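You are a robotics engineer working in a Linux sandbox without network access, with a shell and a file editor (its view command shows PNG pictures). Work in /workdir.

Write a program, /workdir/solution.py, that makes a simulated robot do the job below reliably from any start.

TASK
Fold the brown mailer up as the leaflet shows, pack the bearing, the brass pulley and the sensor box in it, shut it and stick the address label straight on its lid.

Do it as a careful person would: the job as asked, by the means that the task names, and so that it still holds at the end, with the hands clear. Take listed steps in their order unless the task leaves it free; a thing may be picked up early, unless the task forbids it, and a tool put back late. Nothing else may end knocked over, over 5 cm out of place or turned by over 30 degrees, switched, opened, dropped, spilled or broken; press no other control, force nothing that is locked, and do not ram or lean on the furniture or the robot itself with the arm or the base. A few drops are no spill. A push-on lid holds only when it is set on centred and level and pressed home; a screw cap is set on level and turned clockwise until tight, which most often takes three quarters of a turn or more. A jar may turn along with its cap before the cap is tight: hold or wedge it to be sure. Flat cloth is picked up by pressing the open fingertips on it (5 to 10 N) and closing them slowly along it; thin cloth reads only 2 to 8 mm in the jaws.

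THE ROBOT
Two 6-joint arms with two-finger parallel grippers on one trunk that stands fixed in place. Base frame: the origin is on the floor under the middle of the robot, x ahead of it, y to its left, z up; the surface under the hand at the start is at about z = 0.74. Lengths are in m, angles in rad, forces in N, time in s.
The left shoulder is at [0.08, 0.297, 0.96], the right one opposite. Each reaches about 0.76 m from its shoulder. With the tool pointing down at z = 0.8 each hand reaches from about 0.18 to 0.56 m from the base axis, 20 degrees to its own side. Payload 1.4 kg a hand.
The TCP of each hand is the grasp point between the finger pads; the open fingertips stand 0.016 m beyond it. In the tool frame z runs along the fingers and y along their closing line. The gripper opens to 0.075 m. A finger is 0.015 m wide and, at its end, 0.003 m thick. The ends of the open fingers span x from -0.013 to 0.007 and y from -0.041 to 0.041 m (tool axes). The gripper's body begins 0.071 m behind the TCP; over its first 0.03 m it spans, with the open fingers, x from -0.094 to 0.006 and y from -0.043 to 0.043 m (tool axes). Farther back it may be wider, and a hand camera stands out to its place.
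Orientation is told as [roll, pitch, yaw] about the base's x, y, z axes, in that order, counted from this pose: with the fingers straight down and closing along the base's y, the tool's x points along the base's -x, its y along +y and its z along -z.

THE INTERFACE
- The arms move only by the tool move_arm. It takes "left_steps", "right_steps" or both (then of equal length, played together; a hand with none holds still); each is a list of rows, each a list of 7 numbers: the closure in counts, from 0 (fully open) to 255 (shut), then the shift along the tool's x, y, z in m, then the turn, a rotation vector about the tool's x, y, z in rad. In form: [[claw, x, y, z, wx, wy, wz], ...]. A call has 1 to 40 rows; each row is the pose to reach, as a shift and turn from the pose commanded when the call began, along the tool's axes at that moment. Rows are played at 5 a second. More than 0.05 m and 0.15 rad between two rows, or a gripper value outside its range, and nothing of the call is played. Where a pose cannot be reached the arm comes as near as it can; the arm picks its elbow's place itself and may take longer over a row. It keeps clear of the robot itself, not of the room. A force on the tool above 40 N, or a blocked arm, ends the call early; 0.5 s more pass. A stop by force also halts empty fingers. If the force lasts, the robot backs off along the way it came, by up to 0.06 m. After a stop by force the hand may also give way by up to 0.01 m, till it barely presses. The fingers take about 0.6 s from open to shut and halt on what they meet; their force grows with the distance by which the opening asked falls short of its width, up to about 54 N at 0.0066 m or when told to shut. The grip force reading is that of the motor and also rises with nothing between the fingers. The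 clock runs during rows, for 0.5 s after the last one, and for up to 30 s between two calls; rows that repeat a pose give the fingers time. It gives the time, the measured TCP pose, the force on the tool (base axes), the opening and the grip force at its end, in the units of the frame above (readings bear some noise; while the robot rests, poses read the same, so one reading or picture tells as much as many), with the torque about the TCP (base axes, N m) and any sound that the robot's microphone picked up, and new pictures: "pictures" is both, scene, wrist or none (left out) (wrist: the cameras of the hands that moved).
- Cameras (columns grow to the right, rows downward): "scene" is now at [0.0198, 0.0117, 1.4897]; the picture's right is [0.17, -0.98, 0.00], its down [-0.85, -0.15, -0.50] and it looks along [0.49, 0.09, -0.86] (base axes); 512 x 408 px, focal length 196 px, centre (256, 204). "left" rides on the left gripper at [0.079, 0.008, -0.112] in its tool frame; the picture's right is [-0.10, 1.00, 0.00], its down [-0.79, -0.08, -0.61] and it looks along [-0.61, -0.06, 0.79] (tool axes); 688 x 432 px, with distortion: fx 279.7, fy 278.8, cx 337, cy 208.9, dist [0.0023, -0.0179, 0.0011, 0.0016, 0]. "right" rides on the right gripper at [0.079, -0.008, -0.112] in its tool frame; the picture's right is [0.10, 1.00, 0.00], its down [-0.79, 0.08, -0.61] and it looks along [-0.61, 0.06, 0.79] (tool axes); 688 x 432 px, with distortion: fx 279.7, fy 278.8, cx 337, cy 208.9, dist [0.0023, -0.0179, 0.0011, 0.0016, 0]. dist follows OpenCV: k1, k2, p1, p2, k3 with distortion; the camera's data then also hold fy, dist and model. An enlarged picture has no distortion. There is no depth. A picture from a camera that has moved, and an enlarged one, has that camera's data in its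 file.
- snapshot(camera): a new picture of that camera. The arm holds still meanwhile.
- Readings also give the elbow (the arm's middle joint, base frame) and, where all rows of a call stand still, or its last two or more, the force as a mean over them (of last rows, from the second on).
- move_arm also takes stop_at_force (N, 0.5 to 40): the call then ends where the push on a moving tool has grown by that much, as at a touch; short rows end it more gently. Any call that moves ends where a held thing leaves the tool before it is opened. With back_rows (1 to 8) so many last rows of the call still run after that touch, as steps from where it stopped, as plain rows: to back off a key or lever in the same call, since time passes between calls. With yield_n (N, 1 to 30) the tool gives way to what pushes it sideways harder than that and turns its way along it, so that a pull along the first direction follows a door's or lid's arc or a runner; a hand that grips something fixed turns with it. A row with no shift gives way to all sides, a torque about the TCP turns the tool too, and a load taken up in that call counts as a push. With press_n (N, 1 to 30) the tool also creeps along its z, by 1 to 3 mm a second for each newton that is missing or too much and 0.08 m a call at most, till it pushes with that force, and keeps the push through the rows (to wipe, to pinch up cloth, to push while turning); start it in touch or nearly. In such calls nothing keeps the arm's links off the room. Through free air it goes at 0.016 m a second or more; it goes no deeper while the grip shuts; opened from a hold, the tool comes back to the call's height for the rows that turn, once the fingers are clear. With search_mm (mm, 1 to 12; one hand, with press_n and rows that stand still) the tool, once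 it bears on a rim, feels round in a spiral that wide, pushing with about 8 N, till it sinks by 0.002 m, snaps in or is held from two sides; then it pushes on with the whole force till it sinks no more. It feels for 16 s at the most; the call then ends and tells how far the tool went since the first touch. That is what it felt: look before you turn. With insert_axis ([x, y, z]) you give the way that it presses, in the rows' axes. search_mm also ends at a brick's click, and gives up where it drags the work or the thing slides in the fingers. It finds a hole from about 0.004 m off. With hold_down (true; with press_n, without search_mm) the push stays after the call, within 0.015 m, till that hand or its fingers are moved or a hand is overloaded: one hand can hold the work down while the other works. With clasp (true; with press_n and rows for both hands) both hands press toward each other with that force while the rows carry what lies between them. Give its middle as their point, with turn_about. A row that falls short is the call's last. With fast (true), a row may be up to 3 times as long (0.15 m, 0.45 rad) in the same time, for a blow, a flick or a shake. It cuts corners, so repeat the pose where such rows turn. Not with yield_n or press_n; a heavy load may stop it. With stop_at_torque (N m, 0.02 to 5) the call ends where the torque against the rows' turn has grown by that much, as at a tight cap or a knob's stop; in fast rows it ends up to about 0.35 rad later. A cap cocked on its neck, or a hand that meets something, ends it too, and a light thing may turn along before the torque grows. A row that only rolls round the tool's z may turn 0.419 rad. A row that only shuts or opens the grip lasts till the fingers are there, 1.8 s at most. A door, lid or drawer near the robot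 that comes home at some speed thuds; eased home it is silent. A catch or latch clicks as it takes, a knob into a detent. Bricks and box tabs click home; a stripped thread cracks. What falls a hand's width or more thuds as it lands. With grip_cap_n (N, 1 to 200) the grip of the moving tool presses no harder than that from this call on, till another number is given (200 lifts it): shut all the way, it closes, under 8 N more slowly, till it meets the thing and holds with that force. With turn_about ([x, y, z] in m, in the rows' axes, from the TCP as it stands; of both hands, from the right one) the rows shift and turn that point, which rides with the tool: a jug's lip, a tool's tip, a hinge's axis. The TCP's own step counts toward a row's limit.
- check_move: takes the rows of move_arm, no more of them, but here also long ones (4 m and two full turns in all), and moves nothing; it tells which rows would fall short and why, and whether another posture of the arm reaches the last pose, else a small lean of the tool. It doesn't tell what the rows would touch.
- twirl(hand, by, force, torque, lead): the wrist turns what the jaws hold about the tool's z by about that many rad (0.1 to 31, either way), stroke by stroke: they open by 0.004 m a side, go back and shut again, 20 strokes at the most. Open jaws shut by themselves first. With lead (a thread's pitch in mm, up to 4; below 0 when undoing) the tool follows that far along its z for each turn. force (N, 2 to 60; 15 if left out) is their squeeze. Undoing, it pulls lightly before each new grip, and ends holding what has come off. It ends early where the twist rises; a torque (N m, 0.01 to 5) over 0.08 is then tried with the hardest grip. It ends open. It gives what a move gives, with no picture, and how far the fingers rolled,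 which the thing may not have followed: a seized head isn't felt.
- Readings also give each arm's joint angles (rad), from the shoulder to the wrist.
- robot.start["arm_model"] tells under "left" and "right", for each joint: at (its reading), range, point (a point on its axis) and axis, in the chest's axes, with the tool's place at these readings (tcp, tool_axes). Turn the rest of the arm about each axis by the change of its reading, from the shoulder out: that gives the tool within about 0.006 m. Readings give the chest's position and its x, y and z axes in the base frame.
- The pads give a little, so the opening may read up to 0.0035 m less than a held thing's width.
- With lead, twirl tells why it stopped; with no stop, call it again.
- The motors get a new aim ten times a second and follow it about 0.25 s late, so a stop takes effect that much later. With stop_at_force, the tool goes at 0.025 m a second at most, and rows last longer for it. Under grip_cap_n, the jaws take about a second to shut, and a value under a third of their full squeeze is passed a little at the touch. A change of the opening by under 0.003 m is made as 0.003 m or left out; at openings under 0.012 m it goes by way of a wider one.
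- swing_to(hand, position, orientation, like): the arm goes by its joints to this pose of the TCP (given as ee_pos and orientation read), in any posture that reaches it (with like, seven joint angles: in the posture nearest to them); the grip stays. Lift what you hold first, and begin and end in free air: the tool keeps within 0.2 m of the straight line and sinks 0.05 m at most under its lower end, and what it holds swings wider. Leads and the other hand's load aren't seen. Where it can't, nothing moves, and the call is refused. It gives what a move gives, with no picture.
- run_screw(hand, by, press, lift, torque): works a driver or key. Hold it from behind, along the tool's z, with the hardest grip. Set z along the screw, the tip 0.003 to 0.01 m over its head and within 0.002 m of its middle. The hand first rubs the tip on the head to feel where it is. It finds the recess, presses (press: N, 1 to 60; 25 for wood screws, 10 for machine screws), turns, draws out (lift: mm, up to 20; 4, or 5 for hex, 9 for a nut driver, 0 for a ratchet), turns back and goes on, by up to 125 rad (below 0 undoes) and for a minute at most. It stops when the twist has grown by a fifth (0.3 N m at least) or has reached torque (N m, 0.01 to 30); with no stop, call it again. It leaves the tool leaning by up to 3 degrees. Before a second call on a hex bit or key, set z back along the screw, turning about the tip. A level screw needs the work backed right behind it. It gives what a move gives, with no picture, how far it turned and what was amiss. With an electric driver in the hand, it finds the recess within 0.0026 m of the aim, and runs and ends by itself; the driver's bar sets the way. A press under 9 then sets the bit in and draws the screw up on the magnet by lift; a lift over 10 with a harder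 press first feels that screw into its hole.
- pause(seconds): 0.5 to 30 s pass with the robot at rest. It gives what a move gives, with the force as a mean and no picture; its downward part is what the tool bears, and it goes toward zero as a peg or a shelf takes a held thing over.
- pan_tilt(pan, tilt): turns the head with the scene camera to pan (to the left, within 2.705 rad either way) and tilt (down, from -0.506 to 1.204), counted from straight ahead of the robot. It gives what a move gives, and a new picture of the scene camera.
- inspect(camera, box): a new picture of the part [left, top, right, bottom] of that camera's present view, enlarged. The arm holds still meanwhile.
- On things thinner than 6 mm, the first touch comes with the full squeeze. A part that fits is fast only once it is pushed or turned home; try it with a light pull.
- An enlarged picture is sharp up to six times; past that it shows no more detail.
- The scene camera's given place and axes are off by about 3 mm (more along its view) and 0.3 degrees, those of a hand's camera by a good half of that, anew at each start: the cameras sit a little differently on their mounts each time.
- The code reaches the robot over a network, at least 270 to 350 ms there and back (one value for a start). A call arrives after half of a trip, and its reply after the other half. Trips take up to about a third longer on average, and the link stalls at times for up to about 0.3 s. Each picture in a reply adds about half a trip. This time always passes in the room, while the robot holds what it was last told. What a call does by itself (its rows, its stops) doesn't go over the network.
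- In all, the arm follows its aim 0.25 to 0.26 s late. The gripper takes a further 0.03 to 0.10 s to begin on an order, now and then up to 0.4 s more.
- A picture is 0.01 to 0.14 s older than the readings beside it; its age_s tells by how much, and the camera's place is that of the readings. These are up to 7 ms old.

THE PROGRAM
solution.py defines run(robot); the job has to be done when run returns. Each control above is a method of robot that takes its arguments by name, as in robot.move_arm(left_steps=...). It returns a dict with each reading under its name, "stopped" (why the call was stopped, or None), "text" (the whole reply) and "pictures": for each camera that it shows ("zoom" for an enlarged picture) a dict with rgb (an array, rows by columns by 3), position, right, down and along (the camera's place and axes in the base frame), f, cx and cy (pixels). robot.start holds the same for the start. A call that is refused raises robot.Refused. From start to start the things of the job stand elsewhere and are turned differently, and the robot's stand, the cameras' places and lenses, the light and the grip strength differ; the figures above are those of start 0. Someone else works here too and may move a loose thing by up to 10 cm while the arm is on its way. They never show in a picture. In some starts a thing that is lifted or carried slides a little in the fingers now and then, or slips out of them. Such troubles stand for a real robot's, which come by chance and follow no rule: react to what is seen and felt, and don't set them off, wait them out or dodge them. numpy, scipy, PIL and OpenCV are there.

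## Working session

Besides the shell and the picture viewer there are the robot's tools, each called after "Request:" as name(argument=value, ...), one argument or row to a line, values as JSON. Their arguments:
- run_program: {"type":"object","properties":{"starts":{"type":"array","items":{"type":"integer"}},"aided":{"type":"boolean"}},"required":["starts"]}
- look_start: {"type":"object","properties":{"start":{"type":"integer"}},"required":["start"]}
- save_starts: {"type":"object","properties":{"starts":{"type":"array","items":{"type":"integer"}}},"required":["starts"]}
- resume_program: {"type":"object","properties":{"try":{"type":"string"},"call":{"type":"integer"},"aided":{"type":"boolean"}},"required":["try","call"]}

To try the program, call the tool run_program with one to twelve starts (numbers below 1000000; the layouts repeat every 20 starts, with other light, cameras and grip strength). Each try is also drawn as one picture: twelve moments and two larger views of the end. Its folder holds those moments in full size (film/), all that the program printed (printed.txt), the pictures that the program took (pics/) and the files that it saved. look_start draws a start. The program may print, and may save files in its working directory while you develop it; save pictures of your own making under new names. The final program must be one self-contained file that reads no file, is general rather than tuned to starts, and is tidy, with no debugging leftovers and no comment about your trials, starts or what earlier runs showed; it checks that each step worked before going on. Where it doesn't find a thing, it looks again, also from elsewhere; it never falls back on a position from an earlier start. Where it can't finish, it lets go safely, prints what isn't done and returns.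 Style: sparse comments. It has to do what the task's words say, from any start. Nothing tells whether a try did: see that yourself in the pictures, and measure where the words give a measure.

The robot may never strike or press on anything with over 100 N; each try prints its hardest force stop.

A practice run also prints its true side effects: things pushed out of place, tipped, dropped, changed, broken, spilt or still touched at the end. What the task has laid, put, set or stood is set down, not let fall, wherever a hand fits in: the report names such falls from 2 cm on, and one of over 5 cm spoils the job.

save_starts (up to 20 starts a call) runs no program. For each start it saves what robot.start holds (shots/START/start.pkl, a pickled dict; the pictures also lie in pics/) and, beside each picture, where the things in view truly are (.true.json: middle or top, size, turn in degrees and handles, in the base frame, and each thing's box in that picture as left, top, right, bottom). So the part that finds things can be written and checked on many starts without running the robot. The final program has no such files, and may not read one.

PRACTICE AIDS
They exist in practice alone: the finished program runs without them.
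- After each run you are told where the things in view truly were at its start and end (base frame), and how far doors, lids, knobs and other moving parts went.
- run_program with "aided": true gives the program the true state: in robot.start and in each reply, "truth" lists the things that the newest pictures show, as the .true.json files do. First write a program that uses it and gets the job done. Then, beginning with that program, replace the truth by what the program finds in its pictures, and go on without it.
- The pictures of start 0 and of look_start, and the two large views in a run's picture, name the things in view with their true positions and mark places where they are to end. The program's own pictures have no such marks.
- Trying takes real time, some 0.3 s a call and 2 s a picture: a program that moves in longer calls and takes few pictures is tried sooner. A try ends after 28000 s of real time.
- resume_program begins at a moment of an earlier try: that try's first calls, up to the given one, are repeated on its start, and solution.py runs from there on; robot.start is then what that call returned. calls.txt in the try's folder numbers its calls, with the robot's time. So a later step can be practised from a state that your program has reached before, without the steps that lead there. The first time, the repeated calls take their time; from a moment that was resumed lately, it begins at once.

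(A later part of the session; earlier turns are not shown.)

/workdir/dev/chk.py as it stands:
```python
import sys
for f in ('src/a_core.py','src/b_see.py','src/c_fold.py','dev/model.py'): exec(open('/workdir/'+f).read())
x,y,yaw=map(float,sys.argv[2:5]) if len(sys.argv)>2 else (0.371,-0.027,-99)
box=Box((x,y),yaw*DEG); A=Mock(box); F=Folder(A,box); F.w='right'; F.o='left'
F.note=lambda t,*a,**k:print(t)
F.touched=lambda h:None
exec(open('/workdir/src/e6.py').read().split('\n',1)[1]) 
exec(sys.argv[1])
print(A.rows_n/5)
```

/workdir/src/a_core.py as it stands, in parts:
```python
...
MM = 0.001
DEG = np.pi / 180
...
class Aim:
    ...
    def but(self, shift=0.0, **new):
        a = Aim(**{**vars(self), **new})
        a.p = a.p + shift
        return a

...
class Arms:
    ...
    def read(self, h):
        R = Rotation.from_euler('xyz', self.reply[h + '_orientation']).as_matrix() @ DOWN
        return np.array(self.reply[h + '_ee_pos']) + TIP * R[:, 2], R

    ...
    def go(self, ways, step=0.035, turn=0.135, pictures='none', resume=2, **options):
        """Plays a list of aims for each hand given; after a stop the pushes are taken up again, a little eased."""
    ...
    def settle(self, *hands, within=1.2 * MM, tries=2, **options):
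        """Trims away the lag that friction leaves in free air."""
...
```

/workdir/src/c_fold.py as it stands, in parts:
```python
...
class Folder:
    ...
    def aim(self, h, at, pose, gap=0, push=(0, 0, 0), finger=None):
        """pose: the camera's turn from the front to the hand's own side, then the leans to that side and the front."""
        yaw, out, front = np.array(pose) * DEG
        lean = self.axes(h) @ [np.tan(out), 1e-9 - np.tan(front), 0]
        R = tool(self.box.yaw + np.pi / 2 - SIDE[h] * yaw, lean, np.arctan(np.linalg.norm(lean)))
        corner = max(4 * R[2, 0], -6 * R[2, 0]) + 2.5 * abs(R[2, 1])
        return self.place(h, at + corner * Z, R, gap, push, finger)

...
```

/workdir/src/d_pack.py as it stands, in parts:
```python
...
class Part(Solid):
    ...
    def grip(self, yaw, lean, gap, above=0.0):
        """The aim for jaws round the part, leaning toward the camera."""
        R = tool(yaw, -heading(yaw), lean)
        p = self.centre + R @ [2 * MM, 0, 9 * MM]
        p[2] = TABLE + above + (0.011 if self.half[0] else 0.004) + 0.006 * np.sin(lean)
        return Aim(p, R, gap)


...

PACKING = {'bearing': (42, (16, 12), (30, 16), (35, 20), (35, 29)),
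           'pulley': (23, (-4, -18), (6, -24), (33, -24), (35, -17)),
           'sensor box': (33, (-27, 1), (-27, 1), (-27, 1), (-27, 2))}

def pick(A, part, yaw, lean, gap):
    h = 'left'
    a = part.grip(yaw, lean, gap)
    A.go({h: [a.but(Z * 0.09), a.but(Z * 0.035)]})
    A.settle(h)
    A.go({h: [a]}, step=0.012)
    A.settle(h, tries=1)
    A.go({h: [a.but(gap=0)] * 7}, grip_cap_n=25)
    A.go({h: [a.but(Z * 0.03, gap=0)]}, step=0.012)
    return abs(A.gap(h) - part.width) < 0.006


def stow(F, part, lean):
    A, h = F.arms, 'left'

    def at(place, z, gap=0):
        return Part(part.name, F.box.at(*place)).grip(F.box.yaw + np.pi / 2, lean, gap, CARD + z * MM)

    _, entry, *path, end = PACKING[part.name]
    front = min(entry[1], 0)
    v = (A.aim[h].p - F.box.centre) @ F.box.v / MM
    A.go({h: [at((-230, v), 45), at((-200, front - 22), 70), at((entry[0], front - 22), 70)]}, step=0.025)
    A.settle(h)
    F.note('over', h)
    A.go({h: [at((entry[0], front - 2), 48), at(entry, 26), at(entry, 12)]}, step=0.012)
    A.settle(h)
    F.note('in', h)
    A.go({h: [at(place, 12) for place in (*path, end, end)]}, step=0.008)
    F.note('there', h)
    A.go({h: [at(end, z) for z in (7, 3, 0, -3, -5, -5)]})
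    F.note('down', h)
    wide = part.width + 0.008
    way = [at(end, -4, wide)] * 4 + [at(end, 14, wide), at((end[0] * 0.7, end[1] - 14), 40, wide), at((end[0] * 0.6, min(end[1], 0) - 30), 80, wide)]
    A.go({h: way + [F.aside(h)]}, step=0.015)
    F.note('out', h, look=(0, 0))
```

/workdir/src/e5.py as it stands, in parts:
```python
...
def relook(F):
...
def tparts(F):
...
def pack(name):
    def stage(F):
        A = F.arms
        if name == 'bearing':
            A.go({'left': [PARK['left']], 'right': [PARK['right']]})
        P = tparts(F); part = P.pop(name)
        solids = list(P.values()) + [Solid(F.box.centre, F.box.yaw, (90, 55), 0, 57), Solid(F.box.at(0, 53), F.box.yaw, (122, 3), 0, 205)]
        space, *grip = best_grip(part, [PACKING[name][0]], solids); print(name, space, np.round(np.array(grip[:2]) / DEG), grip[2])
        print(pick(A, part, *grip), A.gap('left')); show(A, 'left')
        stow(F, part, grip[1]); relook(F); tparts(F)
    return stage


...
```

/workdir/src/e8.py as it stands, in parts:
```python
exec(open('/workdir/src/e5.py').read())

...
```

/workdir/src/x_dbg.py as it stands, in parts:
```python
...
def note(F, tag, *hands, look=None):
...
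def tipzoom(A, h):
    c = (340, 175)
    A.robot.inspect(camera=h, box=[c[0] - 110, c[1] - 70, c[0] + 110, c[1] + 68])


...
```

```bash
cd /workdir; ./lg 077 | sed 's/bw=[^ ]* //; s/[lr][io]w=[0-9]* //g; s/[lr]wt=[0-9]*//g'; ./wz 077 a 7 0.5
```

```text
## 077_start1
resumed bearing mismatch 0.0003 376.6 376.6
 bearing [34. 23.] 0.752 0 -113.0 pulley [-268. 80.] 0.753 0 -111.0 sensor box [-101. 152.] 0.753 0 155.0
pulley 0.06838102060105422 [ 0. 23.] 0.075
True 0.0386
[390/83] l [481. 277. 765.] err [ -6.6 -0.6 -11.3] rot [-0.2 1.6 -0. ] F [-1. -1. -2.] gap 38.6
181 [397] over: l [ 3 -37 80] err [-1 1 1] gap 39 F [-1 1 -1]
184 [401] in: l [ 3 -16 21] err [-1 0 0] gap 39 F [ 0 -1 -1]
185 [404] there: l [-38 -15 23] err [-3 0 2] gap 39 F [ 2 0 -2]
186 [406] down: l [-39 -14 11] err [-4 1 7] gap 39 F [ 0 -1 2]
187 [412] out: l [164 -15 113] err [-1 5 2] gap 0 F [ 0 -1 -2]
 fw=89 lbe=89   | [0.41, 0.007, 0.741] yaw -89.0 tilt 0 (L 88.3)
 relook fw=89 lbe=89   | [0.41, 0.007, 0.741] yaw -89.0 tilt 0 (L 88.3)
 box [0.41 0.007] -88.9
 bearing [33. 24.] 0.752 0 -113.0 pulley [ 39. -18.] 0.756 0 -112.0 sensor box [-102. 153.] 0.753 0 155.0
== after pulley call 192 real 126
 bearing [33. 24.] 0.752 0 -113.0 pulley [ 39. -18.] 0.756 0 -112.0 sensor box [-102. 153.] 0.753 0 155.0
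sensor box 0.004003327896305654 [335. 33.] 0.075
True 0.0434
[429/156] l [551. 117. 762.] err [-12.9 6.5 -22.1] rot [1.4 3.3 0. ] F [-0. 1. -1.] gap 43.4
203 [436] over: l [ 24 -17 88] err [-3 1 2] gap 43 F [-4 4 -1]
206 [441] in: l [17 13 57] err [-10 9 28] gap 43 F [ 3 -8 18]
207 [442] there: l [17 14 57] err [-10 9 28] gap 43 F [ 3 -7 17]
208 [445] down: l [ 3 36 57] err [-24 31 45] gap 43 F [ 3 -6 18]
209 [450] out: l [168 -26 96] err [ 3 -6 -15] gap 0 F [ 0 -3 -1]
 fw=89 lbe=89  rfe=89  | [0.456, 0.012, 0.741] yaw -130.0 tilt 0 (bw 89.4) (L 88.9)
 relook fw=89 lbe=89   | [0.456, 0.012, 0.741] yaw -130.0 tilt 0 (bw 89.4) (L 88.9)
 box [0.456 0.012] -129.7
 bearing [34. 26.] 0.752 0 -155.0 pulley [ 42. -17.] 0.756 0 -151.0 sensor box [ -3. -12.] 0.782 90 -145.0
== after sensor call 213 real 203
215 [464] lid held: l [44 -1 21] err [-12 -54 -88] gap 0 F [3 4 1]
216 [469] wing over: r [ 40 54 119] err [-12 1 12] gap 54 F [ 4 -2 1] l [42 -3 19] err [-14 -56 -90] gap 0 F [ 0 -1 1]
 lbe=89  lid=-3.1 rlw=-3.9  | [0.446, -0.041, 0.741] yaw -106.0 tilt 0 (L 86.2)
219 [475] wing free: r [166 -20 109] err [1 0 0] gap 0 F [ 1 1 -1] l [42 -3 19] err [-14 -56 -90] gap 0 F [ 0 -2 2]
 fw=89 lbe=89   | [0.446, -0.041, 0.741] yaw -106.0 tilt 0 (L 87.9)
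== after wing1 call 221 real 235
222 [483] flap pinched: l [42 -4 19] err [-14 -57 -90] gap 0 F [0 0 3] r [ 27 36 116] err [ 37 -14 -47] gap 0 F [-4 2 0]
 lbe=89  rlw=-3.8  | [0.446, -0.041, 0.741] yaw -106.0 tilt 0 (L 87.9)
225 [489] wing over: l [31 10 51] err [-21 -43 -58] gap 54 F [0 1 1] r [ 29 37 115] err [ 39 -13 -48] gap 0 F [-1 0 0]
 fw=89 lbe=90  rlw=-3.8 | [0.443, -0.053, 0.741] yaw -107.0 tilt 0 (L 88.3)
227 [492] wing squeezed: l [35 -3 21] err [-17 -55 -88] gap 0 F [0 1 4] r [ 29 37 115] err [ 39 -13 -48] gap 0 F [ 0 -1 1]
 fw=89 lbe=89  rlw=-3.8 | [0.442, -0.053, 0.741] yaw -106.0 tilt 0 (L 88.3)
== after wing2 call 229 real 257
233 [501] flap 95 force 9.0: r [ 5 10 146] err [ 15 -54 -34] gap 50 F [-2 2 2] l [32 7 33] err [-20 -45 -76] gap 0 F [ 0 -1 2]
 fw=89 lbe=90  lid=7 rlw=-3.7 | [0.428, -0.049, 0.741] yaw -98.0 tilt 0 (L 96.9)
235 [504] flap held: r [-11 46 144] err [-1 1 15] gap 16 F [ 4 -1 6] l [39 1 19] err [-13 -51 -90] gap 0 F [1 3 2]
 fw=90 lbe=89  lid=4.7 rlw=-3.6 | [0.434, -0.04, 0.741] yaw -110.0 tilt 0 (L 95.1)
== after flap call 237 real 281
238 [513] flap squeezed: r [-12 47 144] err [-2 2 15] gap 16 F [ 3 -1 6]
 fw=90 lbe=89  lid=4.3 rlw=-3.5 tf=2.0 | [0.434, -0.04, 0.741] yaw -110.0 tilt 0 (L 94.6)
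!! stopped in row 6 (right hand): the held thing left the tool; the commanded pose is now the 5 of 12 []
241 [518] lowered: r [ 0 -15 89] err [10 -1 -4] gap 16 F [ 1 -2 6]
 fw=90 lbe=89 llw=-6  lid=58  tf=-2.0 | [0.447, -0.031, 0.741] yaw -112.0 tilt 0 (L 147.4)
243 [521] entered: r [ -6 -21 85] err [ 4 10 19] gap 24 F [ 3 -1 8]
 fw=90 lbe=89 llw=-6  lid=59  | [0.448, -0.028, 0.741] yaw -111.0 tilt 0 (L 149.4)
245 [524] unrolled: r [-18 -32 85] err [-8 19 20] gap 56 F [ 4 1 10]
 fw=90 lbe=89 llw=-6  lid=60  tf=-6 | [0.452, -0.025, 0.741] yaw -110.0 tilt 0 (L 149.0)
247 [526] home: r [-17 -34 80] err [-7 20 32] gap 57 F [ 8 1 23]
 fw=90 lbe=89 llw=-6  lid=61  tf=-7 | [0.452, -0.025, 0.741] yaw -110.0 tilt 0 (L 150.0)
!! stopped in row 7 (right hand): the held thing left the tool; the commanded pose is now the 6 of 16 []
250 [533] off: r [164 -19 188] err [-1 1 -1] gap 0 F [-3 0 1]
 lbe=89  lid=35 rlw=-3.7  | [0.433, -0.015, 0.741] yaw -100.0 tilt 0 (bw 90.9) (L 121.8)
== after shut call 252 real 340
```

View /tmp/m.png

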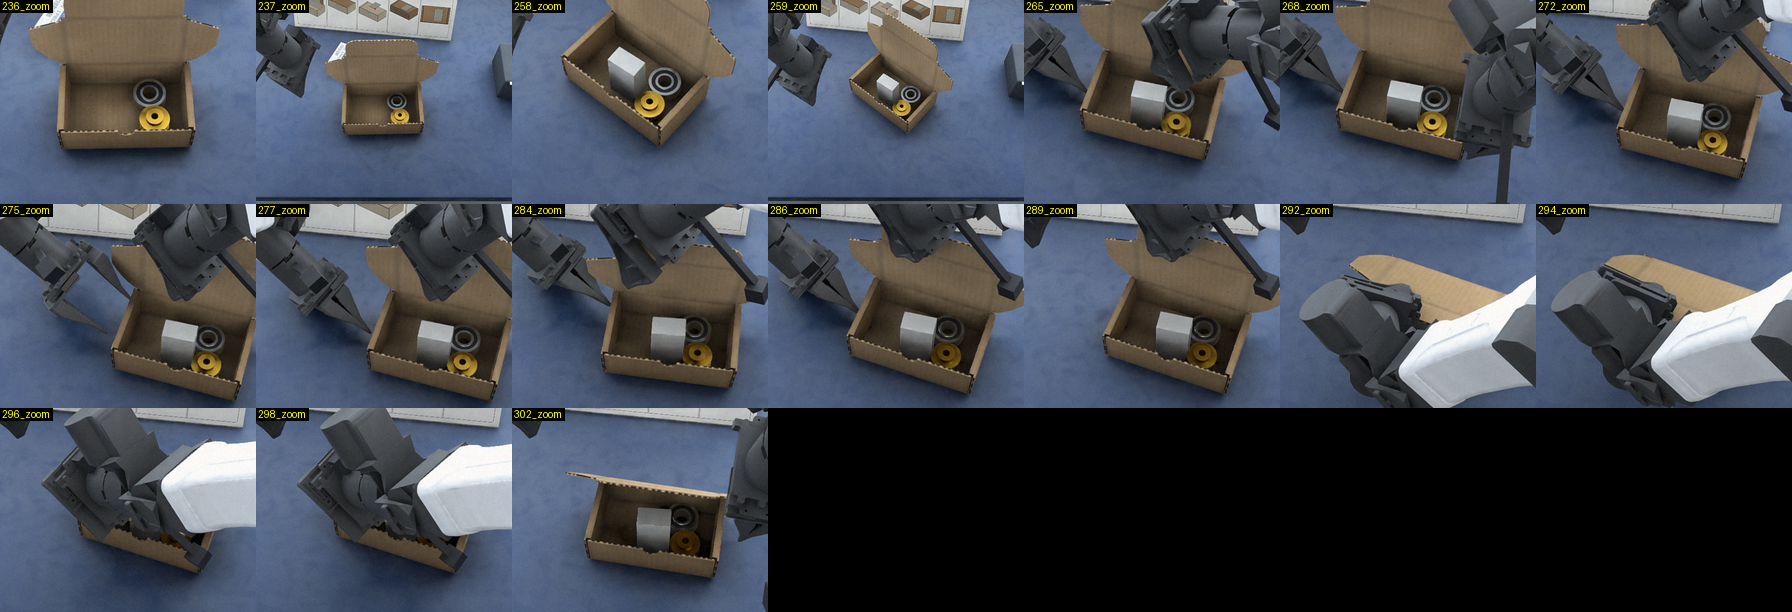

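```bash
cd /workdir; python3 - <<'E'
s=open('src/d_pack.py').read()
s=s.replace("""    front = min(entry[1], 0)
""","").replace("""[at((-230, v), 45), at((-200, front - 22), 70), at((entry[0], front - 22), 70)]""","""[at((-230, v), 55), at((-200, entry[1] - 14), 74), at((entry[0] - 20, entry[1] - 12), 74), at(entry, 70)]""")
s=s.replace("[at((entry[0], front - 2), 48), at(entry, 26), at(entry, 12)]","[at(entry, 12)]").replace("'sensor box': (33,","'sensor box': (36,").replace("(-27, 1), (-27, 1), (-27, 1), (-27, 2)","(-27, 0), (-27, 2)").replace("(42, (16, 12)","(42, (16, 8)").replace("(23, (-4, -18)","(23, (-4, -16)")
s=s.replace("    F.note('over', h)","    F.note('over', h, look=(0, 0)); tipzoom(A, h)")
open('src/d_pack.py','w').write(s)
E
./mk e5
```

```text
smoke ok: == after shut call 249 real 12
```

Request:
resume_program(
  try="077_start1",
  call=192,
  aided=true,
)

```text
start 1: the program ran to its end; ended at 536 s after 61 calls; force stops 0; side effects: none; picture: runs/078_start1/film.png
truly, at the start (base frame, m): brown mailer middle [0.371, -0.027, 0.741], turned -99.0 degrees; bearing middle [0.399, 0.262, 0.749], turned -117.0 degrees; brown mailer inside top [0.375, -0.028, 0.743], turned -99.0 degrees; brass pulley middle [0.486, 0.278, 0.753], turned -111.0 degrees; sensor box middle [0.547, 0.114, 0.753], turned 149.0 degrees; address label middle [0.46, -0.329, 0.815], turned -91.0 degrees; brown mailer right front ear middle [0.278, -0.121, 0.741], turned to -0.0 degrees (shut 90.0, open 0.0); brown mailer right outer wall middle [0.353, -0.141, 0.741], turned to -0.0 degrees (shut 90.0, open 0.0); brown mailer right wall top middle [0.348, -0.17, 0.741], turned to -0.0 degrees (shut 90.0, open 0.0); brown mailer front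 wall middle [0.294, -0.015, 0.741], turned to 0.0 degrees (shut 90.0, open 0.0); brown mailer right inner wall middle [0.343, -0.199, 0.741], turned to -0.0 degrees (shut 90.0, open 0.0); brown mailer right back ear middle [0.43, -0.145, 0.741], turned to 0.0 degrees (shut 90.0, open 0.0); brown mailer left front ear middle [0.313, 0.091, 0.741], turned to -0.0 degrees (shut 90.0, open 0.0); brown mailer back wall middle [0.448, -0.04, 0.741], turned to -0.0 degrees (shut 90.0, open 0.0); brown mailer left inner wall middle [0.399, 0.144, 0.741], turned to -0.0 degrees (shut 90.0, open 0.0); brown mailer left wall top middle [0.394, 0.116, 0.741], turned to -0.0 degrees (shut 90.0, open 0.0)
truly, at the end (base frame, m): brown mailer middle [0.413, -0.049, 0.741], turned -90.0 degrees; bearing middle [0.441, -0.081, 0.752], turned -112.0 degrees; brown mailer inside top [0.417, -0.049, 0.743], turned -90.0 degrees; brass pulley middle [0.398, -0.094, 0.756], turned -111.0 degrees; sensor box middle [0.397, -0.04, 0.782], turned -82.0 degrees; address label middle [0.46, -0.329, 0.815], turned -91.0 degrees; brown mailer tuck flap middle [0.392, -0.049, 0.894], turned to 0.8 degrees (shut 90.0, open 0.0); brown mailer left lid wing middle [0.434, 0.047, 0.836], turned to -1.1 degrees (shut 90.0, open 0.0); brown mailer right lid wing middle [0.435, -0.145, 0.837], turned to -4.0 degrees (shut 90.0, open 0.0); brown mailer lid middle [0.435, -0.049, 0.835], turned to 34.1 degrees (shut 90.0, open 0.0); brown mailer right wall top middle [0.413, -0.134, 0.795], turned to 85.4 degrees (shut 90.0, open 0.0); brown mailer left wall top middle [0.413, 0.036, 0.795], turned to 89.4 degrees (shut 90.0, open 0.0); brown mailer front wall middle [0.361, -0.049, 0.768], turned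 to 89.5 degrees (shut 90.0, open 0.0); brown mailer left outer wall middle [0.413, 0.039, 0.768], turned to 89.5 degrees (shut 90.0, open 0.0); brown mailer left inner wall middle [0.413, 0.032, 0.769], turned to 89.8 degrees (shut 90.0, open 0.0); brown mailer right inner wall middle [0.413, -0.131, 0.769], turned to 93.8 degrees (shut 90.0, open 0.0)
truly, parts that move: brown mailer right front ear turns from 90 (shut) to 0 (open) degrees: -0 at the start, -0 to 89.4 on the way, 89.4 at the end; brown mailer right outer wall turns from 90 (shut) to 0 (open) degrees: -0 at the start, -0 to 89.5 on the way, 89.5 at the end; brown mailer right wall top turns from 90 (shut) to 0 (open) degrees: -0 at the start, -0 to 86 on the way, 85.4 at the end; brown mailer front wall turns from 90 (shut) to 0 (open) degrees: 0 at the start, 0 to 91.5 on the way, 89.5 at the end; brown mailer right inner wall turns from 90 (shut) to 0 (open) degrees: -0 at the start, -0 to 93.8 on the way, 93.8 at the end; brown mailer right back ear turns from 90 (shut) to 0 (open) degrees: 0 at the start, 0 to 89.4 on the way, 89.4 at the end; brown mailer left front ear turns from 90 (shut) to 0 (open) degrees: -0 at the start, -0 to 89.6 on the way, 89.4 at the end; brown mailer back wall turns from 90 (shut) to 0 (open) degrees: -0 at the start, -0 to 91.5 on the way, 91.2 at the end
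```

```bash
cd /workdir; ./lg 078 | sed 's/bw=[^ ]* //; s/[lr][io]w=[0-9]* //g; s/[lr]wt=[0-9]*//g'; ./wz 078 a 7 0.42
```

```text
## 078_start1
resumed pulley mismatch 0.0002 415.7 415.7
 bearing [33. 24.] 0.752 0 -113.0 pulley [ 39. -18.] 0.756 0 -112.0 sensor box [-102. 153.] 0.753 0 155.0
sensor box 0.005490860228120739 [335. 36.] 0.075
True 0.0434
[428/100] l [552. 116. 767.] err [-11.9 5.4 -17.3] rot [1.4 2.7 0.3] F [ 0. 1. -2.] gap 43.4
202 [435] over: l [28 6 87] err [1 2 0] gap 43 F [-3 3 -1]
 fw=89  rfe=89  | [0.464, -0.003, 0.741] yaw -126.0 tilt 0
208 [441] in: l [14 20 59] err [-13 16 30] gap 43 F [ 2 -4 18]
209 [443] there: l [14 20 59] err [-13 14 30] gap 43 F [ 2 -4 16]
210 [445] down: l [ 8 29 58] err [-19 23 46] gap 43 F [ 4 -8 22]
211 [450] out: l [169 -39 97] err [ 4 -19 -13] gap 0 F [ 1 -3 1]
 fw=89  rfe=89  | [0.441, 0.007, 0.741] yaw -129.0 tilt 0 (L 89.4)
 relook fw=89   | [0.441, 0.007, 0.741] yaw -129.0 tilt 0 (L 89.4)
 box [0.441 0.007] -129.3
 bearing [32. 26.] 0.752 0 -151.0 pulley [ 42. -17.] 0.756 0 -151.0 sensor box [ -9. -15.] 0.782 90 -119.0
== after sensor call 215 real 170
217 [464] lid held: l [42 3 15] err [-14 -50 -94] gap 0 F [ 0 -1 1]
218 [469] wing over: r [ 41 53 119] err [-11 0 12] gap 54 F [2 0 0] l [45 9 20] err [-11 -44 -88] gap 0 F [-1 -2 2]
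  lid=-3.6 rlw=-4.2  | [0.43, -0.043, 0.741] yaw -106.0 tilt 0 (L 85.7)
221 [475] wing free: r [165 -20 109] err [0 0 0] gap 0 F [ 2 -1 -1] l [45 9 20] err [-11 -44 -88] gap 0 F [-1 -3 2]
 fw=89   | [0.43, -0.043, 0.741] yaw -106.0 tilt 0 (L 88.3)
== after wing1 call 223 real 234
224 [483] flap pinched: l [45 7 20] err [-11 -46 -89] gap 0 F [-1 -3 2] r [-31 75 202] err [-21 25 38] gap 0 F [ 0 2 14]
 fw=89 lfe=89  lid=-4.9 rlw=-4.1 tf=-2.4 | [0.449, -0.05, 0.741] yaw -91.0 tilt 0 (L 85.5)
227 [489] wing over: l [32 16 44] err [-20 -37 -64] gap 54 F [ 1 -1 0] r [ 30 46 113] err [ 40 -4 -51] gap 0 F [0 1 0]
 fw=89  rlw=-4.1  | [0.454, -0.077, 0.741] yaw -95.0 tilt 0 (L 88.7)
229 [492] wing squeezed: l [36 5 22] err [-16 -46 -87] gap 0 F [0 5 0] r [ 30 45 113] err [ 40 -5 -51] gap 0 F [0 1 0]
 fw=89  rlw=-4.1  | [0.454, -0.077, 0.741] yaw -95.0 tilt 0 (L 88.7)
== after wing2 call 231 real 277
234 [500] flap 91 force 9.0: r [ 6 13 150] err [ 16 -52 -30] gap 50 F [-2 2 3] l [36 18 35] err [-16 -33 -74] gap 0 F [ 0 -1 4]
 fw=90 lfe=89  lid=13 rlw=-3.9 | [0.436, -0.07, 0.741] yaw -84.0 tilt 0 (L 100.6)
236 [503] flap held: r [-11 48 139] err [-1 3 10] gap 17 F [1 0 3] l [36 8 24] err [-16 -43 -85] gap 0 F [0 1 3]
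 fw=90  lid=16 rlw=-3.7  | [0.441, -0.072, 0.742] yaw -106.0 tilt 0 (L 106.2)
== after flap call 238 real 308
239 [511] flap squeezed: r [-12 48 139] err [-2 4 10] gap 16 F [ 1 -1 6]
 fw=90  lid=16 rlw=-3.7  | [0.441, -0.072, 0.741] yaw -106.0 tilt 0 (L 106.2)
!! stopped in row 4 (right hand): the held thing left the tool; the commanded pose is now the 3 of 12 []
242 [517] lowered: r [ 5 -7 91] err [15 7 -3] gap 16 F [0 2 5]
 fw=90 llw=-7  lid=58  | [0.437, -0.067, 0.741] yaw -106.0 tilt 0 (L 147.1)
244 [520] entered: r [ -5 -20 87] err [ 5 11 22] gap 22 F [3 1 7]
 fw=90 llw=-7  lid=58  | [0.434, -0.056, 0.741] yaw -104.0 tilt 0 (L 147.4)
246 [523] unrolled: r [-15 -31 86] err [-5 21 21] gap 56 F [ 6 1 10]
 fw=90 llw=-6  lid=59  | [0.434, -0.056, 0.741] yaw -104.0 tilt 0 (L 147.4)
248 [525] home: r [-19 -30 77] err [-9 24 30] gap 56 F [ 6 1 19]
 fw=90 llw=-6  lid=60  | [0.434, -0.056, 0.741] yaw -104.0 tilt 0 (L 148.2)
250 [530] off: r [165 -23 185] err [ 0 -3 -3] gap 0 F [-4 2 0]
 fw=90  lid=34 rlw=-4.0  | [0.413, -0.049, 0.741] yaw -90.0 tilt 0 (L 118.7)
== after shut call 252 real 401
```

View /tmp/m.png

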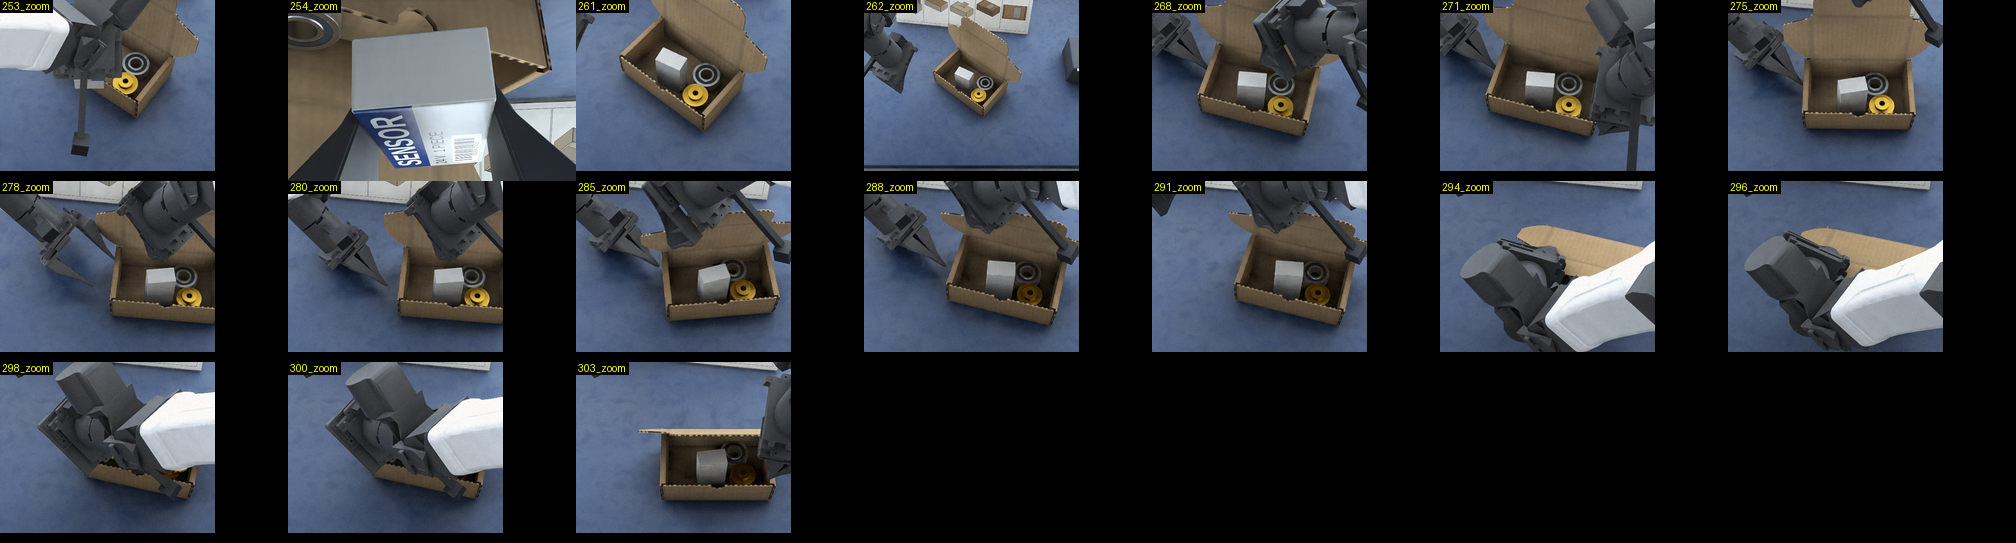

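```bash
cd /workdir; python3 - <<'E'
s=open('src/d_pack.py').read()
s=s.replace("""    A.go({h: [a.but(Z * 0.03, gap=0)]}, step=0.012)
""","""    A.go({h: [a.but(Z * 0.03, gap=0), a.but(Z * 0.05, gap=0)]}, step=0.012)
    A.settle(h, within=0.003)
""").replace("""[at((-230, v), 55), at((-200, entry[1] - 14), 74), at((entry[0] - 20, entry[1] - 12), 74), at(entry, 70)]""","""[at((-230, v), 55), at((-200, entry[1] - 16), 82), at((entry[0] - 20, entry[1] - 14), 82), at(entry, 70)]""")
s=s.replace("; tipzoom(A, h)","")
open('src/d_pack.py','w').write(s)
s=open('src/e5.py').read()
s=s.replace("""        stow(F, part, grip[1]); relook(F); tparts(F)
""","""        stow(F, part, grip[1]); relook(F); tparts(F)
        assert abs(F.box.yaw / DEG + 90) < 8
""")
open('src/e5.py','w').write(s)
E
./mk e5
```

```text
.753 0 149.0
Traceback (most recent call last):
  File "/workdir/solution.py", line 1052, in staged
    staged_(robot, make, stages)
    ~~~~~~~^^^^^^^^^^^^^^^^^^^^^
  File "/workdir/solution.py", line 1081, in staged_
    fn(F)
    ~~^^^
  File "/workdir/solution.py", line 1179, in stage
    assert abs(F.box.yaw / DEG + 90) < 8
           ^^^^^^^^^^^^^^^^^^^^^^^^^^^^^
AssertionError
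```

Request:
resume_program(
  try="077_start1",
  call=192,
  aided=true,
)

```text
start 1: the program ran to its end; ended at 458 s after 24 calls; force stops 0; side effects: none; picture: runs/079_start1/film.png
truly, at the start (base frame, m): brown mailer middle [0.371, -0.027, 0.741], turned -99.0 degrees; bearing middle [0.399, 0.262, 0.749], turned -117.0 degrees; brown mailer inside top [0.375, -0.028, 0.743], turned -99.0 degrees; brass pulley middle [0.486, 0.278, 0.753], turned -111.0 degrees; sensor box middle [0.547, 0.114, 0.753], turned 149.0 degrees; address label middle [0.46, -0.329, 0.815], turned -91.0 degrees; brown mailer right front ear middle [0.278, -0.121, 0.741], turned to -0.0 degrees (shut 90.0, open 0.0); brown mailer right outer wall middle [0.353, -0.141, 0.741], turned to -0.0 degrees (shut 90.0, open 0.0); brown mailer right wall top middle [0.348, -0.17, 0.741], turned to -0.0 degrees (shut 90.0, open 0.0); brown mailer front wall middle [0.294, -0.015, 0.741], turned to 0.0 degrees (shut 90.0, open 0.0); brown mailer right inner wall middle [0.343, -0.199, 0.741], turned to -0.0 degrees (shut 90.0, open 0.0); brown mailer right back ear middle [0.43, -0.145, 0.741], turned to 0.0 degrees (shut 90.0, open 0.0); brown mailer left front ear middle [0.313, 0.091, 0.741], turned to -0.0 degrees (shut 90.0, open 0.0); brown mailer back wall middle [0.448, -0.04, 0.741], turned to -0.0 degrees (shut 90.0, open 0.0); brown mailer left inner wall middle [0.399, 0.144, 0.741], turned to -0.0 degrees (shut 90.0, open 0.0); brown mailer left wall top middle [0.394, 0.116, 0.741], turned to -0.0 degrees (shut 90.0, open 0.0)
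truly, at the end (base frame, m): brown mailer middle [0.443, 0.003, 0.741], turned -129.0 degrees; bearing middle [0.439, -0.038, 0.752], turned -153.0 degrees; brown mailer inside top [0.446, 0.0, 0.743], turned -129.0 degrees; brass pulley middle [0.403, -0.017, 0.756], turned -151.0 degrees; sensor box middle [0.461, 0.011, 0.756], turned -40.0 degrees; address label middle [0.46, -0.329, 0.815], turned -91.0 degrees; brown mailer left front ear middle [0.474, 0.087, 0.767], turned to 89.4 degrees (shut 90.0, open 0.0); brown mailer front wall middle [0.403, 0.036, 0.768], turned to 89.0 degrees (shut 90.0, open 0.0); brown mailer left wall top middle [0.497, 0.069, 0.795], turned to 84.7 degrees (shut 90.0, open 0.0); brown mailer left inner wall middle [0.495, 0.066, 0.769], turned to 94.5 degrees (shut 90.0, open 0.0); brown mailer left outer wall middle [0.499, 0.071, 0.768], turned to 89.5 degrees (shut 90.0, open 0.0); brown mailer left lid wing middle [0.545, 0.043, 0.845], turned to -1.4 degrees (shut 90.0, open 0.0); brown mailer lid middle [0.484, -0.031, 0.844], turned to -0.6 degrees (shut 90.0, open 0.0); brown mailer tuck flap middle [0.485, -0.032, 0.917], turned to 0.1 degrees (shut 90.0, open 0.0); brown mailer right wall top middle [0.389, -0.063, 0.795], turned to 85.7 degrees (shut 90.0, open 0.0); brown mailer back wall middle [0.483, -0.03, 0.768], turned to 89.4 degrees (shut 90.0, open 0.0)
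truly, parts that move: brown mailer right front ear turns from 90 (shut) to 0 (open) degrees: -0 at the start, -0 to 89.4 on the way, 89.4 at the end; brown mailer right outer wall turns from 90 (shut) to 0 (open) degrees: -0 at the start, -0 to 89.5 on the way, 89.5 at the end; brown mailer right wall top turns from 90 (shut) to 0 (open) degrees: -0 at the start, -0 to 86 on the way, 85.7 at the end; brown mailer front wall turns from 90 (shut) to 0 (open) degrees: 0 at the start, 0 to 91.5 on the way, 89 at the end; brown mailer right inner wall turns from 90 (shut) to 0 (open) degrees: -0 at the start, -0 to 93.5 on the way, 93.5 at the end; brown mailer right back ear turns from 90 (shut) to 0 (open) degrees: 0 at the start, 0 to 89.4 on the way, 89.4 at the end; brown mailer left front ear turns from 90 (shut) to 0 (open) degrees: -0 at the start, -0 to 89.4 on the way, 89.4 at the end; brown mailer back wall turns from 90 (shut) to 0 (open) degrees: -0 at the start, -0 to 89.4 on the way, 89.4 at the end
```

```bash
cd /workdir; ./lg 079 | sed 's/bw=[^ ]* //; s/[lr][io]w=[0-9]* //g; s/[lr]wt=[0-9]*//g'; ./wz 079 a 7 0.45
```

```text
## 079_start1
resumed pulley mismatch 0.0002 415.7 415.7
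 bearing [33. 24.] 0.752 0 -113.0 pulley [ 39. -18.] 0.756 0 -112.0 sensor box [-102. 153.] 0.753 0 155.0
sensor box 0.005490860228120739 [335. 36.] 0.075
True 0.0434
[430/40] l [564. 111. 805.] err [0.1 0.3 0.7] rot [ 0.3 0.3 -0. ] F [-1. 1. -1.] gap 43.4
204 [438] over: l [27 3 86] err [ 0 -1 -1] gap 43 F [ 1 -1 0]
 fw=89  rfe=89  | [0.463, -0.003, 0.741] yaw -126.0 tilt 0
209 [444] in: l [15 22 65] err [-12 19 36] gap 43 F [ 3 -5 17]
210 [445] there: l [14 23 65] err [-13 17 36] gap 43 F [ 3 -7 18]
211 [447] down: l [ 7 35 64] err [-20 29 52] gap 43 F [ 2 -7 20]
212 [452] out: l [166 -33 97] err [ 1 -13 -13] gap 0 F [ 0 -5 0]
 fw=89  rfe=89  | [0.443, 0.003, 0.741] yaw -129.0 tilt 0 (L 88.9)
 relook fw=89   | [0.443, 0.003, 0.741] yaw -129.0 tilt 0 (L 88.9)
 box [0.443 0.003] -129.7
 bearing [34. 23.] 0.752 0 -153.0 pulley [ 41. -18.] 0.756 0 -151.0 sensor box [-18. 9.] 0.756 180 -40.0
Traceback (most recent call last):
 File "solution.py", line 1052, in staged
 staged_(robot, make, stages)
 ~~~~~~~^^^^^^^^^^^^^^^^^^^^^
 File "solution.py", line 1081, in staged_
 fn(F)
 ~~^^^
 File "solution.py", line 1179, in stage
 assert abs(F.box.yaw / DEG + 90) < 8
 ^^^^^^^^^^^^^^^^^^^^^^^^^^^^^
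AssertionError
```

View /tmp/m.png

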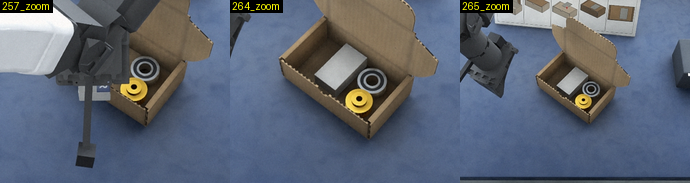

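```bash
cd /workdir; sed -i "s#'src/c_fold.py','dev/model.py'#'src/c_fold.py','src/d_pack.py','dev/model.py'#" dev/chk.py; python3 dev/chk.py "
A.ang=dict(front=89,back=90,rfe=90,lfe=90,rbe=90,lbe=90,rout=90,lout=90,rtop=85,ltop=85,rin=95,lin=95)
A.aim['left']=F.aside('left'); A.sent['left']=A.command('left',A.aim['left'])
a=Part('sensor box',(0.561,0.112),155*DEG).grip(335*DEG,36*DEG,0.075)
A.go({'left':[a.but(Z*.09),a.but(Z*.035)]})
A.aim['left']=F.aside('left'); A.sent['left']=A.command('left',A.aim['left'])
A.go({'left':[A.aim['left'].but(p=box.at(-230,-20,110)),a.but(p=box.at(-230,153,110)),a.but(Z*.09),a.but(Z*.035)]})
" 0.41 0.007 -89
python3 - <<'E'
s=open('src/e5.py').read()
s=s.replace("""        print(pick(A, part""","""        v = (part.centre - F.box.centre) @ F.box.v / MM; a = part.grip(*grip)
        A.go({'left': [A.aim['left'].but(p=F.box.at(-230, -20, 110)), a.but(p=F.box.at(-230, v, 110))]})
        print(pick(A, part""").replace("assert abs(F.box.yaw / DEG + 90) < 8","assert abs(F.box.yaw / DEG + 90) < 12")
open('src/e5.py','w').write(s)
E
./mk e5
```

```text
   8 rows: l box -1 f0-1/lwing@2
  13 rows: l box 14 cam/lwing@12
6.0
smoke ok: == after shut call 249 real 12
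```

Request:
resume_program(
  try="077_start1",
  call=192,
  aided=true,
)

```text
start 1: the program ran to its end; ended at 549 s after 72 calls; force stops 0; side effects: none; picture: runs/080_start1/film.png
truly, at the start (base frame, m): brown mailer middle [0.371, -0.027, 0.741], turned -99.0 degrees; bearing middle [0.399, 0.262, 0.749], turned -117.0 degrees; brown mailer inside top [0.375, -0.028, 0.743], turned -99.0 degrees; brass pulley middle [0.486, 0.278, 0.753], turned -111.0 degrees; sensor box middle [0.547, 0.114, 0.753], turned 149.0 degrees; address label middle [0.46, -0.329, 0.815], turned -91.0 degrees; brown mailer right front ear middle [0.278, -0.121, 0.741], turned to -0.0 degrees (shut 90.0, open 0.0); brown mailer right outer wall middle [0.353, -0.141, 0.741], turned to -0.0 degrees (shut 90.0, open 0.0); brown mailer right wall top middle [0.348, -0.17, 0.741], turned to -0.0 degrees (shut 90.0, open 0.0); brown mailer front wall middle [0.294, -0.015, 0.741], turned to 0.0 degrees (shut 90.0, open 0.0); brown mailer right inner wall middle [0.343, -0.199, 0.741], turned to -0.0 degrees (shut 90.0, open 0.0); brown mailer right back ear middle [0.43, -0.145, 0.741], turned to 0.0 degrees (shut 90.0, open 0.0); brown mailer left front ear middle [0.313, 0.091, 0.741], turned to -0.0 degrees (shut 90.0, open 0.0); brown mailer back wall middle [0.448, -0.04, 0.741], turned to -0.0 degrees (shut 90.0, open 0.0); brown mailer left inner wall middle [0.399, 0.144, 0.741], turned to -0.0 degrees (shut 90.0, open 0.0); brown mailer left wall top middle [0.394, 0.116, 0.741], turned to -0.0 degrees (shut 90.0, open 0.0)
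truly, at the end (base frame, m): brown mailer middle [0.381, 0.009, 0.741], turned -84.0 degrees; bearing middle [0.412, -0.023, 0.752], turned -107.0 degrees; brown mailer inside top [0.385, 0.01, 0.743], turned -84.0 degrees; brass pulley middle [0.371, -0.035, 0.756], turned -106.0 degrees; sensor box middle [0.384, 0.035, 0.756], turned -175.0 degrees; address label middle [0.46, -0.329, 0.815], turned -91.0 degrees; brown mailer left wall top middle [0.373, 0.094, 0.795], turned to 84.6 degrees (shut 90.0, open 0.0); brown mailer left lid wing middle [0.372, 0.082, 0.809], turned to 103.2 degrees (shut 90.0, open 0.0); brown mailer left outer wall middle [0.372, 0.098, 0.768], turned to 89.5 degrees (shut 90.0, open 0.0); brown mailer left inner wall middle [0.373, 0.09, 0.769], turned to 94.6 degrees (shut 90.0, open 0.0); brown mailer right lid wing middle [0.387, -0.068, 0.808], turned to 87.7 degrees (shut 90.0, open 0.0); brown mailer right wall top middle [0.39, -0.075, 0.795], turned to 85.9 degrees (shut 90.0, open 0.0); brown mailer lid middle [0.391, 0.01, 0.824], turned to 53.1 degrees (shut 90.0, open 0.0); brown mailer tuck flap middle [0.33, 0.004, 0.863], turned to 9.0 degrees (shut 90.0, open 0.0); brown mailer right outer wall middle [0.39, -0.079, 0.768], turned to 89.5 degrees (shut 90.0, open 0.0); brown mailer right inner wall middle [0.39, -0.071, 0.769], turned to 93.3 degrees (shut 90.0, open 0.0)
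truly, parts that move: brown mailer right front ear turns from 90 (shut) to 0 (open) degrees: -0 at the start, -0 to -0 on the way, -0 at the end; brown mailer right outer wall turns from 90 (shut) to 0 (open) degrees: -0 at the start, -0 to 89.5 on the way, 89.5 at the end; brown mailer right wall top turns from 90 (shut) to 0 (open) degrees: -0 at the start, -0 to 86 on the way, 85.9 at the end; brown mailer front wall turns from 90 (shut) to 0 (open) degrees: 0 at the start, 0 to 89.6 on the way, 89.6 at the end; brown mailer right inner wall turns from 90 (shut) to 0 (open) degrees: -0 at the start, -0 to 93.3 on the way, 93.3 at the end; brown mailer right back ear turns from 90 (shut) to 0 (open) degrees: 0 at the start, 0 to 89.4 on the way, 89.4 at the end; brown mailer left front ear turns from 90 (shut) to 0 (open) degrees: -0 at the start, -0 to -0 on the way, -0 at the end; brown mailer back wall turns from 90 (shut) to 0 (open) degrees: -0 at the start, -0 to 91.5 on the way, 91.5 at the end
```

```bash
cd /workdir; ./lg 080 | sed 's/bw=[^ ]* //; s/[lr][io]w=[0-9]* //g; s/[lr]wt=[0-9]*//g'; ./wz 080 a 7 0.45
```

```text
## 080_start1
resumed pulley mismatch 0.0002 415.7 415.7
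 bearing [33. 24.] 0.752 0 -113.0 pulley [ 39. -18.] 0.756 0 -112.0 sensor box [-102. 153.] 0.753 0 155.0
sensor box 0.005490860228120739 [335. 36.] 0.075
True 0.0434
[431/34] l [563. 109. 805.] err [-1.8 -1. 0.1] rot [ 0.2 0.4 -0.1] F [-5. 3. -0.] gap 43.4
204 [439] over: l [26 4 88] err [-1 0 1] gap 43 F [ 1 -1 0]
 fw=89   | [0.41, 0.007, 0.741] yaw -89.0 tilt 0 (L 88.3)
207 [442] in: l [28 4 29] err [1 0 0] gap 43 F [-1 0 0]
208 [444] there: l [29 3 27] err [ 2 -2 -2] gap 43 F [ 0 -2 0]
209 [446] down: l [27 5 17] err [ 0 -1 5] gap 43 F [1 0 3]
210 [451] out: l [165 -20 110] err [0 0 0] gap 0 F [-1 0 -1]
 fw=89   | [0.41, 0.007, 0.741] yaw -89.0 tilt 0 (L 88.3)
 relook fw=89   | [0.41, 0.007, 0.741] yaw -89.0 tilt 0 (L 88.3)
 box [0.41 0.007] -88.9
 bearing [33. 24.] 0.752 0 -113.0 pulley [ 39. -18.] 0.756 0 -112.0 sensor box [-25. 2.] 0.756 0 -179.0
== after sensor call 214 real 88
216 [465] lid held: l [ 56 52 102] err [ 0 -1 -6] gap 2 F [ 1 -1 9]
217 [470] wing over: r [ 51 51 108] err [-1 -2 1] gap 54 F [ 2 -3 1] l [ 57 52 103] err [ 1 -1 -6] gap 2 F [0 0 7]
  rbe=89 rlw=139  | [0.409, 0.01, 0.741] yaw -92.0 tilt 0 (bw 90.0) (L 90.6)
220 [476] wing free: r [165 -19 110] err [0 1 1] gap 0 F [0 1 0] l [ 56 52 103] err [ 0 -1 -6] gap 2 F [-1 1 6]
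  rlw=78  | [0.411, 0.008, 0.741] yaw -90.0 tilt 0 (L 90.0)
== after wing1 call 222 real 164
223 [484] flap pinched: l [ 56 52 103] err [ 0 -1 -6] gap 2 F [0 2 6] r [ -8 54 165] err [2 3 2] gap 2 F [-1 1 10]
 fw=89  rlw=78  | [0.41, 0.008, 0.741] yaw -91.0 tilt 0 (L 90.6)
226 [490] wing over: l [ 50 48 108] err [-2 -5 -1] gap 54 F [ 2 -1 0] r [ -8 52 165] err [2 1 2] gap 2 F [ 0 0 10]
 fw=90 llw=132  rlw=78  | [0.409, 0.008, 0.741] yaw -90.0 tilt 0 (L 90.6)
228 [493] wing squeezed: l [ 51 47 104] err [-1 -4 -5] gap 5 F [0 0 7] r [ -8 51 165] err [2 1 2] gap 2 F [-1 0 10]
 fw=90 llw=172  rlw=78  | [0.409, 0.008, 0.741] yaw -89.0 tilt 0 (L 91.1)
== after wing2 call 230 real 236
234 [502] flap 25 force 9.0: r [ -8 64 178] err [ 2 0 -2] gap 49 F [-2 12 6] l [ 51 47 104] err [-1 -4 -5] gap 6 F [-2 -9 8]
 fw=90 llw=172  lid=3.0 rlw=78  tf=16 | [0.409, 0.008, 0.741] yaw -89.0 tilt 0 (L 92.9)
236 [505] flap 29 force 8.9: r [ -8 65 172] err [ 2 10 2] gap 49 F [0 6 8] l [ 51 46 104] err [-1 -5 -5] gap 6 F [ 1 -4 8]
 fw=90 llw=172  lid=3.6 rlw=78  tf=18 | [0.409, 0.008, 0.741] yaw -89.0 tilt 0 (L 93.4)
238 [507] flap 33 force 10.4: r [ -8 65 170] err [ 2 10 2] gap 49 F [ 1 7 10] l [ 51 46 104] err [-1 -6 -5] gap 6 F [ 0 -7 7]
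 fw=90 llw=172  lid=4.1 rlw=78  tf=19 | [0.409, 0.008, 0.741] yaw -89.0 tilt 0 (L 94.0)
240 [509] flap 42 force 11.9: r [ -7 65 165] err [ 3 12 -2] gap 49 F [ 1 4 10] l [ 51 45 103] err [-1 -6 -5] gap 6 F [ 1 -6 6]
 fw=90 llw=172  lid=4.5 rlw=78  tf=19 | [0.409, 0.008, 0.741] yaw -89.0 tilt 0 (L 94.6)
242 [512] flap 53 force 13.2: r [ -6 66 160] err [ 4 14 -3] gap 49 F [ 0 7 11] l [ 51 44 104] err [-1 -7 -5] gap 6 F [ 0 -5 8]
 fw=90 llw=172  lid=5 rlw=78  tf=20 | [0.409, 0.008, 0.741] yaw -89.0 tilt 0 (L 95.1)
244 [514] flap 68 force 14.3: r [ -4 68 155] err [ 6 16 -2] gap 49 F [ 0 4 15] l [ 51 44 103] err [-1 -8 -5] gap 6 F [ 1 -3 7]
 fw=90 llw=172  lid=5 rlw=78  tf=21 | [0.409, 0.008, 0.741] yaw -89.0 tilt 0 (L 95.7)
246 [516] flap 66 force 15.0: r [ -4 69 155] err [ 6 17 1] gap 49 F [ 0 1 17] l [ 50 43 103] err [-2 -8 -5] gap 6 F [ 1 -3 6]
 fw=90 llw=172  lid=5 rlw=78  tf=21 | [0.409, 0.008, 0.741] yaw -89.0 tilt 0 (L 95.7)
248 [520] flap held: r [ -5 63 138] err [ 5 18 9] gap 16 F [-1 6 2] l [ 50 43 103] err [-2 -9 -5] gap 6 F [-1 -3 6]
 fw=90 llw=172  lid=5 rlw=78  tf=25 | [0.409, 0.008, 0.741] yaw -89.0 tilt 0 (L 95.8)
== after flap call 250 real 322
251 [528] flap squeezed: r [ -4 56 135] err [ 6 12 6] gap 16 F [-1 1 1]
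 llw=104  lid=9 rbe=89 rlw=78  tf=14 | [0.41, 0.008, 0.741] yaw -91.0 tilt 0 (L 101.0)
253 [532] lowered: r [ -5 -13 89] err [ 5 1 -5] gap 16 F [0 1 3]
 fw=90 llw=103  lid=69 rlw=88  tf=11 | [0.4, 0.005, 0.741] yaw -91.0 tilt 0 (L 160.1)
255 [534] entered: r [ -5 -26 70] err [5 5 4] gap 22 F [ 2 -3 8]
 fw=90 llw=103  lid=88 rlw=89  tf=9 | [0.391, 0.006, 0.741] yaw -89.0 tilt 0
257 [537] unrolled: r [-10 -52 67] err [ 0 -1 2] gap 55 F [ 0 -1 3]
 fw=90 llw=103  lid=88 rlw=89  tf=8 | [0.38, 0.008, 0.741] yaw -83.0 tilt 0
259 [539] home: r [-10 -55 62] err [ 0 -1 15] gap 55 F [ 5 2 18]
 fw=90 llw=103  lid=88 rlw=89  tf=9 | [0.38, 0.008, 0.741] yaw -83.0 tilt 0
261 [544] off: r [165 -22 191] err [ 0 -2 3] gap 0 F [ 1 -6 -2]
 llw=103  lid=53 rlw=88  tf=9 | [0.381, 0.009, 0.741] yaw -84.0 tilt 0 (L 144.4)
== after shut call 263 real 377
```

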